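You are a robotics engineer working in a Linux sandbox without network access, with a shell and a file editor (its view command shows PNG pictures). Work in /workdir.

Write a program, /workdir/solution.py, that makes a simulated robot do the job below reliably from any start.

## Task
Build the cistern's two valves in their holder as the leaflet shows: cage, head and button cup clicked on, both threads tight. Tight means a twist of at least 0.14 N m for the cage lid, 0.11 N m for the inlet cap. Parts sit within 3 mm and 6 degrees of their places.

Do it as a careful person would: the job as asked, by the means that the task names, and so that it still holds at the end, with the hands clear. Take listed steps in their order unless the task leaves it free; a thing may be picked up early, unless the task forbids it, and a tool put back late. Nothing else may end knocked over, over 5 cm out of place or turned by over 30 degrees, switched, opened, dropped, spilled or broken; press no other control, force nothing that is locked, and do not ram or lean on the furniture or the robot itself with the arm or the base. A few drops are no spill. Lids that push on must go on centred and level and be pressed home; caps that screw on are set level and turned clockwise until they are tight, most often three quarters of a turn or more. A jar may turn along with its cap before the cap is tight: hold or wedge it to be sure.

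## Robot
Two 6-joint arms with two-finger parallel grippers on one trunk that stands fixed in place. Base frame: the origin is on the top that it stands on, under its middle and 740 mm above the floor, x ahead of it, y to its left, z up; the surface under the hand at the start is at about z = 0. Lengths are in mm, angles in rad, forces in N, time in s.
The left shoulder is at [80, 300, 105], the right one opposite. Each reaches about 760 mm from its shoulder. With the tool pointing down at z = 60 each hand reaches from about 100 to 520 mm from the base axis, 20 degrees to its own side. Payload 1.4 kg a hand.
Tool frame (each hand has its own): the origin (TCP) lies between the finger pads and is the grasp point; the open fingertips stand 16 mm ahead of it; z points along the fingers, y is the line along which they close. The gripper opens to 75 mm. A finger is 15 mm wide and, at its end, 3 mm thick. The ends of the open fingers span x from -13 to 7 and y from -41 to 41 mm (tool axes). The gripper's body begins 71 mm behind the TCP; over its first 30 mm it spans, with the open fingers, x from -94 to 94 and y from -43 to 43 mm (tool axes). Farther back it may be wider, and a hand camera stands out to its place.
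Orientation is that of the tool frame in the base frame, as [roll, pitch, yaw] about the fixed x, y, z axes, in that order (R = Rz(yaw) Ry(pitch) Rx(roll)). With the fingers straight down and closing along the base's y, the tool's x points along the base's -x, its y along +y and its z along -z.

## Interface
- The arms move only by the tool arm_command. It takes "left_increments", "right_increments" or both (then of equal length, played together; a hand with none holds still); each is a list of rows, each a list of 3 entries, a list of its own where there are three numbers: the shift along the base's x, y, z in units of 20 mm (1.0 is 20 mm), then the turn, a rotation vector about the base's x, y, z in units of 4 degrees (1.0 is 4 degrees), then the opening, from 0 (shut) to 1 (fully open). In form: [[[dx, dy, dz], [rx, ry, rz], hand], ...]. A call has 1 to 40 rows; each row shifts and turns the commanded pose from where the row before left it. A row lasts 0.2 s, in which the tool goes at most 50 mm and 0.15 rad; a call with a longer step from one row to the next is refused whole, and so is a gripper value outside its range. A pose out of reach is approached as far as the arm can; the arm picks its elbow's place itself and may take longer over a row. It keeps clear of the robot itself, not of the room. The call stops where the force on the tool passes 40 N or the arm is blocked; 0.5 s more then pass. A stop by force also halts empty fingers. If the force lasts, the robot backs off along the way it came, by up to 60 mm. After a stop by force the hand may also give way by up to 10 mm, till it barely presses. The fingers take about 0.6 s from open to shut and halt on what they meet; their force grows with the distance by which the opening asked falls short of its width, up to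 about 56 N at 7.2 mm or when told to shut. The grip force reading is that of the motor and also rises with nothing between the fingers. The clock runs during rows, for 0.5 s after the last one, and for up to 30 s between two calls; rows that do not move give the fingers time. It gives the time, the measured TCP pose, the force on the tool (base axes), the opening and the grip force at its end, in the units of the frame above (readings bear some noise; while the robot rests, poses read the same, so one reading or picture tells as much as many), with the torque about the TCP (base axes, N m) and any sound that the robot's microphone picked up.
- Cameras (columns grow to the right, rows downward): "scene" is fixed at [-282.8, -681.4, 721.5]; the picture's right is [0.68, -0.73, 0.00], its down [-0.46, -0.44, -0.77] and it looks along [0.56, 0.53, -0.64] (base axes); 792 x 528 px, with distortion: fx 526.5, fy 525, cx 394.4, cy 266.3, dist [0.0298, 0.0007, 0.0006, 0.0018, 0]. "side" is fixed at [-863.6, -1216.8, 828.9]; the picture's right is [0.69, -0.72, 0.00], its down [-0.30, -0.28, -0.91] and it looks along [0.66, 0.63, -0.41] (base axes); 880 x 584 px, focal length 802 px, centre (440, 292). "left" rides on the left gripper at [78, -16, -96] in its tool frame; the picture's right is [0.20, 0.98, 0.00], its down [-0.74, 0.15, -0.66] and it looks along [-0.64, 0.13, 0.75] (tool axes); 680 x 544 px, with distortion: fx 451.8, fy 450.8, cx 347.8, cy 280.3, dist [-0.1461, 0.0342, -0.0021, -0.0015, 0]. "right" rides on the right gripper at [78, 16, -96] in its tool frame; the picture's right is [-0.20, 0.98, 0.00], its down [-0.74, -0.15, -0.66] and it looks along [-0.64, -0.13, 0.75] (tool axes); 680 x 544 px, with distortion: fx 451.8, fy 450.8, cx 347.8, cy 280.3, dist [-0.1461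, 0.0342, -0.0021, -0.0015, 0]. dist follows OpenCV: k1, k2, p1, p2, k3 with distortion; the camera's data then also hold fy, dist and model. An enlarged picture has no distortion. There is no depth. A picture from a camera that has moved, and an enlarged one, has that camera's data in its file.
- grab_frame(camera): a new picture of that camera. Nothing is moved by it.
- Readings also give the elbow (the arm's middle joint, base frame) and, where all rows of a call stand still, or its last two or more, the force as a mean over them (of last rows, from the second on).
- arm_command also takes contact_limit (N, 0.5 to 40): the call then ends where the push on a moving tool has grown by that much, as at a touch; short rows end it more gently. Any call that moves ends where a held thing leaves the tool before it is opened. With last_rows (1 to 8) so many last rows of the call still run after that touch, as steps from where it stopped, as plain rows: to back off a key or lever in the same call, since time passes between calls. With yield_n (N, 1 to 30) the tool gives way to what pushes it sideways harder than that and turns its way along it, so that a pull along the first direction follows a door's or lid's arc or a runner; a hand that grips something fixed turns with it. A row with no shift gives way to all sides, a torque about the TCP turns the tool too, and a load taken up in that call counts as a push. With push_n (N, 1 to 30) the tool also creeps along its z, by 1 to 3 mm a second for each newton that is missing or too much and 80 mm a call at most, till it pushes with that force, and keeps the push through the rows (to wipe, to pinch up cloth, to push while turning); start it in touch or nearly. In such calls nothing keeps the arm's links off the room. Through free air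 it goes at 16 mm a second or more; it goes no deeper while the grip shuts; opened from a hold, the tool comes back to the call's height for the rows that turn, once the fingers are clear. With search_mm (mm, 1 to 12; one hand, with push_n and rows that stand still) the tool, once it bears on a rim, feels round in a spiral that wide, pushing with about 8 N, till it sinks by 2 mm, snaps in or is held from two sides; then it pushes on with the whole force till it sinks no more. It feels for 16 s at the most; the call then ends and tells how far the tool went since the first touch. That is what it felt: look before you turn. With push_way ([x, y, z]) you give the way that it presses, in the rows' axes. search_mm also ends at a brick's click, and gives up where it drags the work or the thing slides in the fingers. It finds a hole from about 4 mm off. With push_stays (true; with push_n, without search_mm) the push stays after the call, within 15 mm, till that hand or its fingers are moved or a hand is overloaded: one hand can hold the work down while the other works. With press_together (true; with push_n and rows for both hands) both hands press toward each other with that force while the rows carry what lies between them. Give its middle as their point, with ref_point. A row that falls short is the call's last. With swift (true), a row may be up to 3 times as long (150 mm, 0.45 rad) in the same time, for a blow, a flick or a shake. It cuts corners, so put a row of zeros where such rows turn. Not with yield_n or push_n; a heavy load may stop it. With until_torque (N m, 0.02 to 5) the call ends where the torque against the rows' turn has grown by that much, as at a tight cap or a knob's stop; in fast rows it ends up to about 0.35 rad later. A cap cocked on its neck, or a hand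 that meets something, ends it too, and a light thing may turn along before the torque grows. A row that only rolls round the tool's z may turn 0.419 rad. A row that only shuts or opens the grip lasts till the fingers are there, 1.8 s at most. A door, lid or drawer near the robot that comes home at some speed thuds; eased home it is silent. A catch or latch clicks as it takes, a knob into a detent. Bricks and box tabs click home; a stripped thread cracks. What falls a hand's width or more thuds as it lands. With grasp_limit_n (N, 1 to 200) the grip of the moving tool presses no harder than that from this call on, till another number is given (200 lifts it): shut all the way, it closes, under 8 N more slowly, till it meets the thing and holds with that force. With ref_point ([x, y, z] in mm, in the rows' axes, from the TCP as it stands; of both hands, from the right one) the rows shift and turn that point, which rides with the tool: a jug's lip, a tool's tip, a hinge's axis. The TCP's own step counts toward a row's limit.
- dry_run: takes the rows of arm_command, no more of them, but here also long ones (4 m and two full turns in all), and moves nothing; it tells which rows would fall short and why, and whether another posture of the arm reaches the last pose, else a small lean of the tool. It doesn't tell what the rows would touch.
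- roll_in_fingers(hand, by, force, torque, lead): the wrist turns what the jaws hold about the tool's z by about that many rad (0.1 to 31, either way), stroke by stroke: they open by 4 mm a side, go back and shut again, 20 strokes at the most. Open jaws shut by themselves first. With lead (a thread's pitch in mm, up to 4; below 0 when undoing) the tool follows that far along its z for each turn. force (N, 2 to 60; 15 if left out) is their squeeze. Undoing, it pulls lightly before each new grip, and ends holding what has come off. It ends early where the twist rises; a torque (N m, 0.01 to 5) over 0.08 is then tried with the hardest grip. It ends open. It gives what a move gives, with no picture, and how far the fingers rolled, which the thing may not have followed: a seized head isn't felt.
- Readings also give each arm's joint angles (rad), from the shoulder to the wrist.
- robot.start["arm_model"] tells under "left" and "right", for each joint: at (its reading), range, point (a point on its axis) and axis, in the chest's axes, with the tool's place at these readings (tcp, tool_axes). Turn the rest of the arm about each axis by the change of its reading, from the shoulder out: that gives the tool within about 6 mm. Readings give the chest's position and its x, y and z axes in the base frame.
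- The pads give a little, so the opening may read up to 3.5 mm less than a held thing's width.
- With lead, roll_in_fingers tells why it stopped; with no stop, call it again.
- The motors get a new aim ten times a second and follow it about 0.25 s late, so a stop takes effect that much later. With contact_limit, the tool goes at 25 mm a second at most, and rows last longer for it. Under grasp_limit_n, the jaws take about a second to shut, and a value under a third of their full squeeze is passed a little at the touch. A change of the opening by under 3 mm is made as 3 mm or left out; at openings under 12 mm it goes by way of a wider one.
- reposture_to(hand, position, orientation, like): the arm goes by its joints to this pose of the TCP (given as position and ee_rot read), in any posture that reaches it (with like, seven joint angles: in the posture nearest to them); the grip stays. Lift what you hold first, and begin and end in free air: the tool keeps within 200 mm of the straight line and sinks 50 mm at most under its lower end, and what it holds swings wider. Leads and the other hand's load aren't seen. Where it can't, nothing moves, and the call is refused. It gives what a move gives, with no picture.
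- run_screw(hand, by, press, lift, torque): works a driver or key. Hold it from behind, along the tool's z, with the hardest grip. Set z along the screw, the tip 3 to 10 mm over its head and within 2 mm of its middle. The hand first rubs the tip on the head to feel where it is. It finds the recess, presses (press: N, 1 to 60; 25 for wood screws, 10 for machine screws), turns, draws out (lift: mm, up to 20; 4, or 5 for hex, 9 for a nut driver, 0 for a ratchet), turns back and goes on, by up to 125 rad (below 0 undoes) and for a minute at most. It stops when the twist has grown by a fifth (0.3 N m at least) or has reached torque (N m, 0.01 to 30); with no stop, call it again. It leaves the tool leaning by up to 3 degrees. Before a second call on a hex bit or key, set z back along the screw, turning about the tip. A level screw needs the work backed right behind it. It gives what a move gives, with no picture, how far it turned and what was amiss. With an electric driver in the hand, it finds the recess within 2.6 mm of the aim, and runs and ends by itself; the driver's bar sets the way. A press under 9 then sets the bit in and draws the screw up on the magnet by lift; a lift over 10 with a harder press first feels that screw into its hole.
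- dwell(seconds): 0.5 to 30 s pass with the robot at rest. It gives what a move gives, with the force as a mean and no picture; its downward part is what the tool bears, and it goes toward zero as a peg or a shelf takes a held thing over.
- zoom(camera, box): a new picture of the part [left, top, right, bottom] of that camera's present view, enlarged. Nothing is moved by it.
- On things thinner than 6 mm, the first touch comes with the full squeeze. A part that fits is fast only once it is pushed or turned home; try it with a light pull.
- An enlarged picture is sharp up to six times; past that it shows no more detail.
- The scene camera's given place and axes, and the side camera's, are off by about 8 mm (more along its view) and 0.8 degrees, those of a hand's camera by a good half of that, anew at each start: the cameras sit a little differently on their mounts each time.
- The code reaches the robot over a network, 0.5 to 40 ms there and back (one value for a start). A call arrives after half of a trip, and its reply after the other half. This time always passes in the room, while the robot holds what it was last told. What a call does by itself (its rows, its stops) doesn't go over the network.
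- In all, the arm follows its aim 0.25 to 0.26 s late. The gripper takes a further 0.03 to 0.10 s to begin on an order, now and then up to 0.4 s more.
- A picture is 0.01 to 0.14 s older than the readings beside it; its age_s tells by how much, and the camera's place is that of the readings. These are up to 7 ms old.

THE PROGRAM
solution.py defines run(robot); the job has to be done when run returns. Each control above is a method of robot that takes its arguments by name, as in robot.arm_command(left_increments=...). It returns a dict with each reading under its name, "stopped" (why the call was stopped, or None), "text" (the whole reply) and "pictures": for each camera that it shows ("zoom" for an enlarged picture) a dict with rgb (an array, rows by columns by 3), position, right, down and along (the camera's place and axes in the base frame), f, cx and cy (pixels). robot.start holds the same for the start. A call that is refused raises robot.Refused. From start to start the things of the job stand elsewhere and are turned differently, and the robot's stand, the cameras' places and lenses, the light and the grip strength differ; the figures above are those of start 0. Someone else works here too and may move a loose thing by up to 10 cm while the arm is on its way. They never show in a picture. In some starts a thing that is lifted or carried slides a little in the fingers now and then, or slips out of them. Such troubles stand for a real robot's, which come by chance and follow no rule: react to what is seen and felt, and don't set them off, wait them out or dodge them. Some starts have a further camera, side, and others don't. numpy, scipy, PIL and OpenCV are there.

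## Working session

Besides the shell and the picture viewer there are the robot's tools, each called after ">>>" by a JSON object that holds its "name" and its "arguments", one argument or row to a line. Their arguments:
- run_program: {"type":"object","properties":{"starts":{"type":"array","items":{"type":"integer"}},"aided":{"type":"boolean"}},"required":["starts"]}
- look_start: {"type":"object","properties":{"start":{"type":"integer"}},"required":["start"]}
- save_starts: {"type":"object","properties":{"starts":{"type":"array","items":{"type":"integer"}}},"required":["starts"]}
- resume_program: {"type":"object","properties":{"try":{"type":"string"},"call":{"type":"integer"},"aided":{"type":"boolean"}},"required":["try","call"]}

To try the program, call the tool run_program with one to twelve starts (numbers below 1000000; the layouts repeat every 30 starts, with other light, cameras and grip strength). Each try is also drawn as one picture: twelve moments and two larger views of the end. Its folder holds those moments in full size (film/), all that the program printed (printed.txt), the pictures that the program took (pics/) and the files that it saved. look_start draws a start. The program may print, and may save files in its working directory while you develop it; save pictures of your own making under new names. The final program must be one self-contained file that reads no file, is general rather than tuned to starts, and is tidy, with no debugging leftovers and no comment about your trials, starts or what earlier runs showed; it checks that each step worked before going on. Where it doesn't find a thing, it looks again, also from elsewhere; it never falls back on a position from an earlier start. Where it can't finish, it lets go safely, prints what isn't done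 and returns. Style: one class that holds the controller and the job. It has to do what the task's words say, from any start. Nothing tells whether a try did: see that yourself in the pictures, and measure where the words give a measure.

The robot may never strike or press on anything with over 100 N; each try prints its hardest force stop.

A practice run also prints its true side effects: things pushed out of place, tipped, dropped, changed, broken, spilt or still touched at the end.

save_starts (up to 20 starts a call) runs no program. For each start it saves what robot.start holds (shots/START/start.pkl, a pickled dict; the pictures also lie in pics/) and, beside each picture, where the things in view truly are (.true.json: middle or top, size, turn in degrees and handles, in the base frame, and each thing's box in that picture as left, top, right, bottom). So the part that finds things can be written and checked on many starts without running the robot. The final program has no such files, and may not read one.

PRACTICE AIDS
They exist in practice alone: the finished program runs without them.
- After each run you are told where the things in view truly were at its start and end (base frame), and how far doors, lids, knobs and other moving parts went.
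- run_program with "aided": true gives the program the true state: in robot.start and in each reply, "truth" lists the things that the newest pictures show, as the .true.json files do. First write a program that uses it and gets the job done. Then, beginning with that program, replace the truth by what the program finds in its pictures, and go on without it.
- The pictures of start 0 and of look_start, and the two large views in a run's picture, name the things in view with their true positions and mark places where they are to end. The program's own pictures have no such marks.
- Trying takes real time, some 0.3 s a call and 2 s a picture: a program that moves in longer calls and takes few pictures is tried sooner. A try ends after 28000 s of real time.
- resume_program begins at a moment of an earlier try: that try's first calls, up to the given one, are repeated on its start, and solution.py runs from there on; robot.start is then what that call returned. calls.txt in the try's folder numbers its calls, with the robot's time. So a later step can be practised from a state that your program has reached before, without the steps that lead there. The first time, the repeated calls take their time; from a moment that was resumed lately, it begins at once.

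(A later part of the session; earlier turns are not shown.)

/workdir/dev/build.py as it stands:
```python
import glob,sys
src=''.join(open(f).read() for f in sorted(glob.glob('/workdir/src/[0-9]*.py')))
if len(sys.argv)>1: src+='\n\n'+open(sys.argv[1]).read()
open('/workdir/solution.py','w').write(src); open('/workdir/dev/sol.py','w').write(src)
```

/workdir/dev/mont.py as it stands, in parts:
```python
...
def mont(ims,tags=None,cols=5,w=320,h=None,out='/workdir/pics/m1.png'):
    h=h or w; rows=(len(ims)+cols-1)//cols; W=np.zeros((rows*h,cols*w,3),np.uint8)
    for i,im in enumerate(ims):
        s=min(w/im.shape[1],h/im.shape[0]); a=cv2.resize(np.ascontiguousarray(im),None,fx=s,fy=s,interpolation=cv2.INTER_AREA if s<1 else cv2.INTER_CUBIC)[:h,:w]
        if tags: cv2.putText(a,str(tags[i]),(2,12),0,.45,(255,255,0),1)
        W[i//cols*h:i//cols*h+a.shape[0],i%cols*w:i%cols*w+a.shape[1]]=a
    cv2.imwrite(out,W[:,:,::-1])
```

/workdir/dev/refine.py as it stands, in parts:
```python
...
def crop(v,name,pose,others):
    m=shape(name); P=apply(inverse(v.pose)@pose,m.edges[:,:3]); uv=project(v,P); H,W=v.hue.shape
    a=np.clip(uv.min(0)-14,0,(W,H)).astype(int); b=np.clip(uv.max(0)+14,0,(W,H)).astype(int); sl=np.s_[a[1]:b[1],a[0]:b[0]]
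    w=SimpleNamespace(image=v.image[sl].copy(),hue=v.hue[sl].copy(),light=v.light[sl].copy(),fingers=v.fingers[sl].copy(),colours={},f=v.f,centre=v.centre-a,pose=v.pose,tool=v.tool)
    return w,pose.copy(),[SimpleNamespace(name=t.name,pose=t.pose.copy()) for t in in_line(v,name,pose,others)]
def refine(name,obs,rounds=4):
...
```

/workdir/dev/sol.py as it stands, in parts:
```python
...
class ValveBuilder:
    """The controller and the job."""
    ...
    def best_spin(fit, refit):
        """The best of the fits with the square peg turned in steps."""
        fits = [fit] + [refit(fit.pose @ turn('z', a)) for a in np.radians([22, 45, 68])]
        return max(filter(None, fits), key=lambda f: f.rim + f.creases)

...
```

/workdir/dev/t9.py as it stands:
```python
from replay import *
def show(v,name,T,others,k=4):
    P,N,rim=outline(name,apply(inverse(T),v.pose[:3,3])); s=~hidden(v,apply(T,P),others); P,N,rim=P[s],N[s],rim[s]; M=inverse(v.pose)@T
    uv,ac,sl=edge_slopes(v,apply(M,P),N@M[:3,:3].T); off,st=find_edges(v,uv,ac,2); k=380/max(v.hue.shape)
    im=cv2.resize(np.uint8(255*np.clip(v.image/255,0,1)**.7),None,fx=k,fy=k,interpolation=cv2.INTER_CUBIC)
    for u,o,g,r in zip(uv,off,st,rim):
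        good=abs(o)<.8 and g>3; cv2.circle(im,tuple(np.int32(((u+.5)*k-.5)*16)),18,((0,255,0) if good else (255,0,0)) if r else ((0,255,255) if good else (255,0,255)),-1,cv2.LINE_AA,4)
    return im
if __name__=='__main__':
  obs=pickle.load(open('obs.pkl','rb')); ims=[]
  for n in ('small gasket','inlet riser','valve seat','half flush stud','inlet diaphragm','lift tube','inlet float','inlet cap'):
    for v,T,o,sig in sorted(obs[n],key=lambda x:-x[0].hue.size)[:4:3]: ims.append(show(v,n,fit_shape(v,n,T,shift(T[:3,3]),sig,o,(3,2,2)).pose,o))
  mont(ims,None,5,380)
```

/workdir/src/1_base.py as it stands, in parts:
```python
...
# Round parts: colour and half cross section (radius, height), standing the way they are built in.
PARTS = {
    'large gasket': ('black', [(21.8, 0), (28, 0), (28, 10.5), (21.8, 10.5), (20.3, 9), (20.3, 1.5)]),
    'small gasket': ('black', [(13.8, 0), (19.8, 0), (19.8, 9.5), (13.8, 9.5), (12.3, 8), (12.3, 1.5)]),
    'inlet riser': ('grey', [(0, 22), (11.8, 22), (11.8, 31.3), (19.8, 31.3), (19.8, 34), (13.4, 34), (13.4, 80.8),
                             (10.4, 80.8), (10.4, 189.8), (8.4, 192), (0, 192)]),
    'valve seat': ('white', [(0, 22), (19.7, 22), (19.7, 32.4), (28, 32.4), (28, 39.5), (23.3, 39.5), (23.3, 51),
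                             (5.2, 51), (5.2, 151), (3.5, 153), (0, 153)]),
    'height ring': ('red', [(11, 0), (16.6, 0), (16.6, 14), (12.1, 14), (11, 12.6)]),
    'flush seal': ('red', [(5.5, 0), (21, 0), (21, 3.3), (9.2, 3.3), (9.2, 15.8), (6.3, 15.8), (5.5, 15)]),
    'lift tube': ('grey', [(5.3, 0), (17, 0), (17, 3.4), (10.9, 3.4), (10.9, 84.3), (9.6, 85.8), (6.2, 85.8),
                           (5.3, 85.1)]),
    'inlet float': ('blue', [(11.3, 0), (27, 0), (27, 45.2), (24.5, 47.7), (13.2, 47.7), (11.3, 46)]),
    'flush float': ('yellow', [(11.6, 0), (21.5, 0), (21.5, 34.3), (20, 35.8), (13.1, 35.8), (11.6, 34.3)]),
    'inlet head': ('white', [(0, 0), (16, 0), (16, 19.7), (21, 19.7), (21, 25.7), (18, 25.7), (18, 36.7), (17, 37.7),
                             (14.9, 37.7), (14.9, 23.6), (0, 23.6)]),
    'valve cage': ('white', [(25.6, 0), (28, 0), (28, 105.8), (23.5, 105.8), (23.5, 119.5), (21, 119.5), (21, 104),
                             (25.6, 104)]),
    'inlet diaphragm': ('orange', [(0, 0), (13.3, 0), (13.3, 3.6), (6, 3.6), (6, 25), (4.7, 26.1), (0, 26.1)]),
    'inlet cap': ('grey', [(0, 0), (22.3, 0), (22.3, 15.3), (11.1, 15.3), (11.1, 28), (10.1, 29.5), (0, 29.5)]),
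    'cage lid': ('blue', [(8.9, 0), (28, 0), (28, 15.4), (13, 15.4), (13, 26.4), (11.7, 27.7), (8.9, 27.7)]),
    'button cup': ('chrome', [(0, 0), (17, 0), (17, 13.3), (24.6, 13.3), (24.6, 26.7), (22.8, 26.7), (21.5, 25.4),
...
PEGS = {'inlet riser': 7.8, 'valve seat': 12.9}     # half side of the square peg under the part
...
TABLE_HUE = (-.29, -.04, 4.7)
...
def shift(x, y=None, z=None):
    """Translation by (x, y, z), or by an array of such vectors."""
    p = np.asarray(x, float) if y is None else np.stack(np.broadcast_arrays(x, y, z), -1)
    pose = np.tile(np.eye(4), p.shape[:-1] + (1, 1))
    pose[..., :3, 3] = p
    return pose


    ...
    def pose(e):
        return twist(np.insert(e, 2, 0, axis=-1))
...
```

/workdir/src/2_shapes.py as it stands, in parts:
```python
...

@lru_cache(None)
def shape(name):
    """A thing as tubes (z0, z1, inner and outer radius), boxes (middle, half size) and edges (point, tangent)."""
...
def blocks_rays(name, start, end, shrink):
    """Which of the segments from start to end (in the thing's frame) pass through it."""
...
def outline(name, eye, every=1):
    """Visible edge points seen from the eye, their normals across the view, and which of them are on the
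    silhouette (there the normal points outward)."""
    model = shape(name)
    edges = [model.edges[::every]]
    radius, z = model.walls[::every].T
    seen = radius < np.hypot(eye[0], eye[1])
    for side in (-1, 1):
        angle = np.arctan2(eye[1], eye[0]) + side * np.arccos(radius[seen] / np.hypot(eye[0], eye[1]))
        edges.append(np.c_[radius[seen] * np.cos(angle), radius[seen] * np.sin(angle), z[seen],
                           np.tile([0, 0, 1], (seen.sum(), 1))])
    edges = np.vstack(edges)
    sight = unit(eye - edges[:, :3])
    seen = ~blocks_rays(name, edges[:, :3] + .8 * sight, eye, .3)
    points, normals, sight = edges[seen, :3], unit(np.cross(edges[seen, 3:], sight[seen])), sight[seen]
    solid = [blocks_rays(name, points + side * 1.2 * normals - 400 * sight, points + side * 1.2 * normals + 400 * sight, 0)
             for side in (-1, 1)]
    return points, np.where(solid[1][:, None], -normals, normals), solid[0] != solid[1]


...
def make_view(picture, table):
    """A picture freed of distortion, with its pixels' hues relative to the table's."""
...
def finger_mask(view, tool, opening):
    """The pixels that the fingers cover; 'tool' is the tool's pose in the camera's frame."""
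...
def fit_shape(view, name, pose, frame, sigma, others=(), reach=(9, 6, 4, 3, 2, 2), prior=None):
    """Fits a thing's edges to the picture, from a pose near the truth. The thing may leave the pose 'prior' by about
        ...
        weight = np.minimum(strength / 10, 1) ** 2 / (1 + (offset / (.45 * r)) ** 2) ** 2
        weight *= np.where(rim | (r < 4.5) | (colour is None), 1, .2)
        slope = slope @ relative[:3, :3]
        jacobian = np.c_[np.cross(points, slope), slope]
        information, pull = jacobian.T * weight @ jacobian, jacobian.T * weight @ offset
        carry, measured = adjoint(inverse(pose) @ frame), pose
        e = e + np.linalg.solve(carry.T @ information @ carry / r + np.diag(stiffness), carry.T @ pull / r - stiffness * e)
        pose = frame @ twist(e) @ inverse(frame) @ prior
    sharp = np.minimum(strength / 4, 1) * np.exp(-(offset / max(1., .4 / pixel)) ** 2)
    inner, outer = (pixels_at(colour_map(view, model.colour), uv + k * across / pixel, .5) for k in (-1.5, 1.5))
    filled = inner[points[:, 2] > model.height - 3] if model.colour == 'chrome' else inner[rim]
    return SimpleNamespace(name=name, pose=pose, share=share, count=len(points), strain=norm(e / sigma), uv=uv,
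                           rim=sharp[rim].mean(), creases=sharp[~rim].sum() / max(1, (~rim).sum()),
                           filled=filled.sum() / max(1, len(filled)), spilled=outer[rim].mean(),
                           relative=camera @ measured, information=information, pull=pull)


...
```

View /workdir/pics/m1.png

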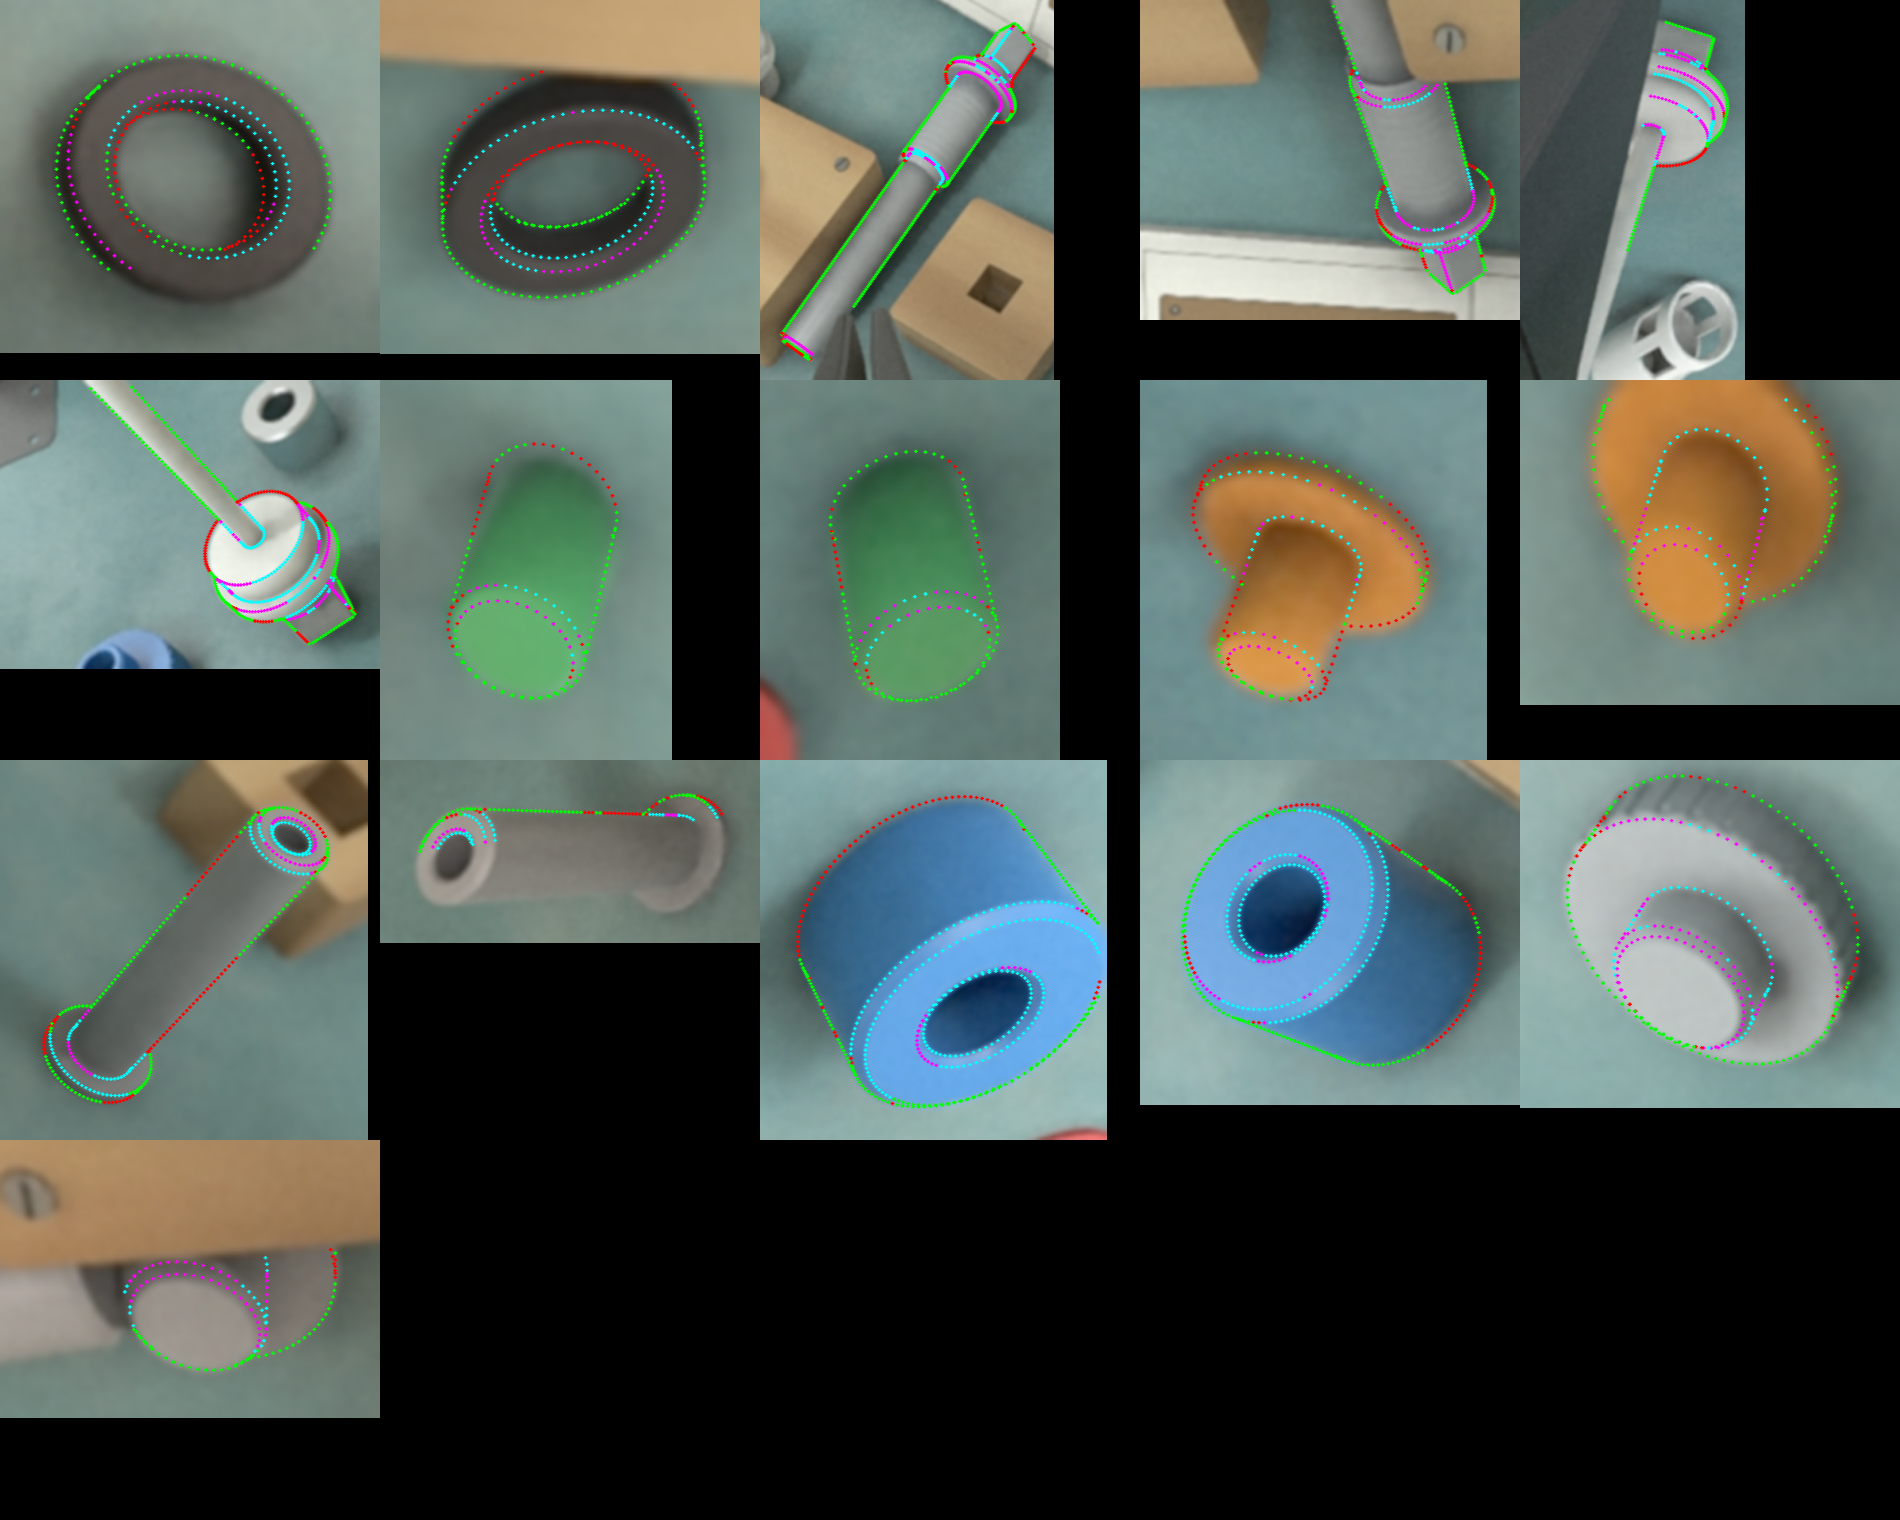

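```bash
cd /workdir/src; python - <<'E'
import re
s=open('1_base.py').read()
a=s.index("PARTS = {"); b=s.index("PEGS =")
s=s[:a]+'''PARTS = {
    'large gasket': ('black', [(20.3, 0), (28, 0), (28, 9.6), (21.8, 9.6), (20.3, 8.1)]),
    'small gasket': ('black', [(12.2, 0), (19.8, 0), (19.8, 9.2), (13.6, 9.2), (12.2, 7.8)]),
    'inlet riser': ('grey', [(0, 22), (11.7, 22), (11.7, 31.4), (19.8, 31.4), (19.8, 34.5), (13.3, 34.5), (13.3, 80.8), (10.5, 80.8), (10.5, 189.8), (8.4, 192), (0, 192)]),
    'valve seat': ('white', [(0, 22), (19.7, 22), (19.7, 32.7), (28, 32.7), (28, 39.6), (23.3, 39.6), (23.3, 49.3), (21.8, 50.8), (5.1, 50.8), (5.1, 151), (3.4, 152.9), (0, 152.9)]),
    'height ring': ('red', [(11, 0), (16.8, 0), (16.8, 13.9), (11.9, 13.9), (11, 12.6)]),
    'flush seal': ('red', [(5.4, 0), (20.9, 0), (20.9, 3.4), (9.3, 3.4), (9.3, 15.7), (6.1, 15.7), (5.4, 15)]),
    'lift tube': ('grey', [(5.3, 0), (17, 0), (17, 3.3), (10.9, 3.3), (10.9, 84.3), (9.7, 85.7), (6.1, 85.7), (5.3, 85.1)]),
    'inlet float': ('blue', [(11.3, 0), (25.5, 0), (27, 1.5), (27, 45), (24.6, 47.7), (13, 47.7), (11.3, 45.9)]),
    'flush float': ('yellow', [(11.6, 0), (20.5, 0), (21.5, 1), (21.5, 34), (20.2, 35.7), (12.9, 35.7), (11.6, 34.1)]),
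    'inlet head': ('white', [(0, 0), (16, 0), (16, 19.6), (21.1, 19.6), (21.1, 25.7), (18, 25.7), (18, 36.7), (17.2, 37.7), (14.8, 37.7), (14.8, 23.7), (0, 23.7)]),
    'valve cage': ('white', [(25.6, 0), (28, 0), (28, 105.9), (23.6, 105.9), (23.6, 119.8), (21, 119.8), (21, 104), (25.6, 104)]),
    'inlet diaphragm': ('orange', [(0, 0), (13.2, 0), (13.2, 3.7), (5.9, 3.7), (5.9, 25), (4.8, 26.1), (0, 26.1)]),
    'inlet cap': ('grey', [(0, 0), (22.4, 0), (22.4, 15.2), (11.1, 15.2), (11.1, 28), (10, 29.6), (0, 29.6)]),
    'cage lid': ('blue', [(8.9, 0), (28.1, 0), (28.1, 15.4), (12.9, 15.4), (12.9, 26.4), (11.8, 27.7), (8.9, 27.7)]),
    'button cup': ('chrome', [(0, 0), (17, 0), (17, 13.4), (24.7, 13.4), (24.7, 26.7), (22.8, 26.7), (21.6, 25.4), (21.6, 14.8), (0, 14.8)]),
    'full flush ring': ('chrome', [(9.5, 0), (20.2, 0), (20.9, .7), (20.9, 20), (19.7, 21.6), (10.6, 21.6), (9.5, 20.3)]),
    'half flush stud': ('green', [(0, 0), (7.8, 0), (8.8, 1), (8.8, 29.2), (7.8, 30.5), (0, 30.5)]),
}
'''+s[b:]
open('1_base.py','w').write(s)
s=open('2_shapes.py').read()
a=s.index("    solid = [blocks_rays(name, points + side"); b=s.index("@lru_cache(None)\ndef template")
s=s[:a]+'''    beside = points + np.reshape([-.5, .5, -1.8, 1.8], (4, 1, 1)) * normals
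    solid = blocks_rays(name, np.vstack(beside - 400 * sight), np.vstack(beside + 400 * sight), 0).reshape(4, -1)
    rim = solid[0] != solid[1]
    keep = rim | solid.all(0)               # a crease right beside the silhouette cannot be told from it
    return points[keep], np.where(solid[1][:, None], -normals, normals)[keep], rim[keep]


'''+s[b:]
s=s.replace("np.exp(-(offset / max(1., .4 / pixel)) ** 2)","np.exp(-(offset / max(1.3, .45 / pixel)) ** 2)")
open('2_shapes.py','w').write(s)
E
cd ../dev; python build.py; cat > refine2.py <<'E'
from refine import *
import kin, fing, warnings; warnings.simplefilter('ignore')
obs=pickle.load(open('obs.pkl','rb'))
cams,obj,*_=pickle.load(open('ba2.pkl','rb')); F,Ms=pickle.load(open('fing.pkl','rb')); HE={'left':Ms[2],'right':Ms[3]}
L=pickle.load(open('../runs/006_start1/log.pkl','rb'))[6:]; c=0
things=[SimpleNamespace(name=n,pose=T) for n,T in obj.items()]; Z={n:[] for n in PARTS}
for l in L:
    c+=not l['zoom']; v=make_view(l['pic'],np.array(TABLE_HUE)); h=l['cam']; v.pose=cams[c]; v.tool=v.pose@HE[h]; v.fingers=cv2.dilate(finger_mask(v,HE[h],75.),np.ones((int(v.f/45),)*2,np.uint8))>0
    for n in PARTS:
        if (l['tag'].startswith(n) if l['zoom'] else n in('large gasket','inlet riser')):
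            f=fit_shape(v,n,obj[n],shift(obj[n][:3,3]),(.003,.003,.01,1,1,.3) if n not in('inlet riser','valve cage') else (.02,.02,.02,2,2,2),things)
            if f and n in PEGS: f=ValveBuilder.best_spin(f,lambda p:fit_shape(v,n,p,shift(p[:3,3]),(.02,.02,.02,2,2,2),things))
            if f and f.rim>.4: Z[n].append((*crop(v,n,f.pose,things),(.004,.004,.02,1,1,.4)))
for n in PARTS: refine(n,obs[n]+Z[n]*2,5)
pickle.dump((PARTS,PEGS,Z),open('prof.pkl','wb'))
import t9; mont([t9.show(v,n,fit_shape(v,n,T,shift(T[:3,3]),sig,o,(3,2,2)).pose,o) for n in('large gasket','small gasket','inlet riser','valve seat','inlet cap') for v,T,o,sig in sorted(Z[n],key=lambda x:-x[0].f)[:2]],None,4,380)
E
export OMP_NUM_THREADS=1; python refine2.py
```

```text
large gasket 18 [0.78 0.33 0.64 0.02] [0.83 0.46 0.69 0.02]  
    [(20.6, 0.0), (28.0, 0.0), (28.0, 9.4), (21.6, 9.4), (20.6, 8.3)]
small gasket 14 [0.8  0.65 0.75 0.02] [0.84 0.66 0.74 0.02]  
    [(12.1, 0.0), (19.9, 0.0), (19.9, 8.9), (13.6, 8.9), (12.1, 7.9)]
inlet riser 35 [0.8  0.67 0.7  0.15] [0.8  0.66 0.71 0.16] 7.749142164017295 
    [(0.0, 22.1), (11.6, 22.1), (11.6, 31.4), (19.7, 31.4), (19.7, 34.6), (13.3, 34.6), (13.3, 80.8), (10.6, 80.8), (10.6, 189.8), (8.4, 191.9), (0.0, 191.9)]
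valve seat 22 [0.89 0.57 0.92 0.06] [0.9  0.59 0.92 0.06] 12.97789971789415 
    [(0.0, 21.9), (19.7, 21.9), (19.7, 32.9), (28.0, 32.9), (28.0, 39.7), (23.2, 39.7), (23.2, 49.3), (22.0, 50.7), (5.1, 50.7), (5.1, 151.0), (3.3, 152.8), (0.0, 152.8)]
height ring 16 [0.85 0.71 0.98 0.09] [0.85 0.72 0.99 0.09]  
    [(11.0, 0.0), (16.8, 0.0), (16.8, 13.9), (11.9, 13.9), (11.0, 12.5)]
flush seal 28 [0.92 0.82 0.99 0.04] [0.92 0.83 0.99 0.04]  
    [(5.4, 0.0), (20.9, 0.0), (20.9, 3.4), (9.3, 3.4), (9.3, 15.6), (6.0, 15.6), (5.4, 15.0)]
lift tube 20 [0.8  0.75 0.81 0.03] [0.8  0.76 0.81 0.03]  
    [(5.3, 0.0), (17.0, 0.0), (17.0, 3.3), (10.9, 3.3), (10.9, 84.3), (9.7, 85.7), (6.0, 85.7), (5.3, 85.0)]
inlet float 21 [0.89 0.86 0.97 0.11] [0.89 0.86 0.97 0.11]  
    [(11.3, 0.0), (25.5, 0.0), (27.0, 1.6), (27.0, 45.0), (24.6, 47.8), (13.0, 47.8), (11.3, 45.8)]
flush float 28 [0.94 0.75 0.97 0.04] [0.94 0.75 0.97 0.04]  
    [(11.6, 0.0), (20.6, 0.0), (21.5, 1.0), (21.5, 33.9), (20.2, 35.8), (12.9, 35.8), (11.6, 34.0)]
inlet head 26 [0.92 0.67 0.91 0.03] [0.92 0.67 0.91 0.03]  
    [(0.0, 0.0), (16.0, 0.0), (16.0, 19.6), (21.1, 19.6), (21.1, 25.7), (18.0, 25.7), (18.0, 36.6), (17.2, 37.7), (14.8, 37.7), (14.8, 23.7), (0.0, 23.7)]
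valve cage 22 [0.85 0.74 0.84 0.07] [0.86 0.75 0.83 0.07]  
    [(25.6, 0.0), (28.0, 0.0), (28.0, 105.9), (23.6, 105.9), (23.6, 119.8), (20.9, 119.8), (20.9, 104.0), (25.6, 104.0)]
inlet diaphragm 17 [0.75 0.69 0.82 0.01] [0.76 0.69 0.82 0.01]  
    [(0.0, 0.0), (13.2, 0.0), (13.2, 3.8), (5.9, 3.8), (5.9, 24.9), (4.8, 26.1), (0.0, 26.1)]
inlet cap 8 [0.86 0.6  0.76 0.06] [0.86 0.64 0.76 0.06]  
    [(0.0, 0.0), (22.5, 0.0), (22.5, 15.1), (11.1, 15.1), (11.1, 28.0), (9.9, 29.7), (0.0, 29.7)]
cage lid 21 [0.88 0.78 0.99 0.15] [0.88 0.78 0.99 0.16]  
    [(8.9, 0.0), (28.1, 0.0), (28.1, 15.4), (12.9, 15.4), (12.9, 26.4), (11.8, 27.7), (8.9, 27.7)]
button cup 14 [0.79 0.72 0.78 0.04] [0.79 0.72 0.78 0.04]  
    [(0.0, 0.0), (17.0, 0.0), (17.0, 13.4), (24.7, 13.4), (24.7, 26.7), (22.8, 26.7), (21.6, 25.4), (21.6, 14.8), (0.0, 14.8)]
full flush ring 19 [0.72 0.75 0.79 0.04] [0.73 0.75 0.8  0.04]  
    [(9.5, 0.0), (20.3, 0.0), (20.9, 0.6), (20.9, 20.0), (19.7, 21.6), (10.6, 21.6), (9.5, 20.3)]
half flush stud 22 [0.83 0.52 0.96 0.06] [0.84 0.55 0.96 0.08]  
    [(0.0, 0.0), (7.9, 0.0), (8.7, 0.9), (8.7, 29.2), (7.8, 30.4), (0.0, 30.4)]
```

View /workdir/pics/m1.png

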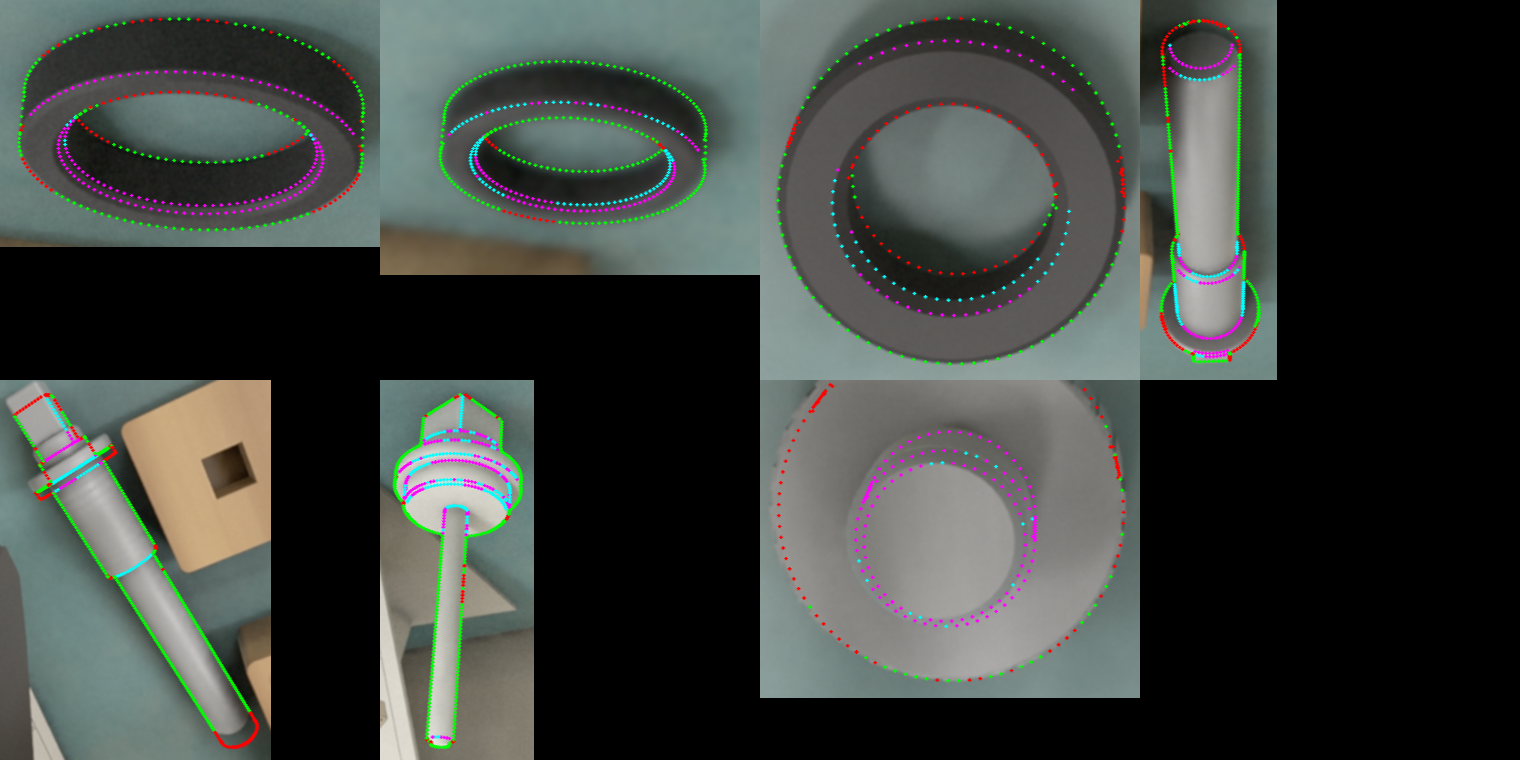

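```bash
cd /workdir; ls; ls src dev runs; wc -l src/*.py
```

```text
dev
pics
runs
shots
solution.py
src
start0
dev:
__pycache__
arm1.py
arm2.py
ba.py
ba0.pkl
ba1.py
ba2.pkl
ba2.py
ba2cams.pkl
build.py
exp.py
fing.pkl
fing.py
kin.py
mont.py
obs.pkl
prof.pkl
refine.py
refine2.py
replay.py
sol.py
t1.py
t2.py
t3.py
t4.py
t5.py
t6.py
t7.py
t8.py
t9.py
vis0.py

runs:
003_start1
004_start1
005_start1
006_start1
007_start1
008_start0
008_start2
008_start20
008_start21
008_start5
008_start6
009_start20

src:
1_base.py
2_shapes.py
3_more.py
4_core.py
5_see.py
  207 src/1_base.py
  354 src/2_shapes.py
   11 src/3_more.py
   23 src/4_core.py
  253 src/5_see.py
  848 total
```

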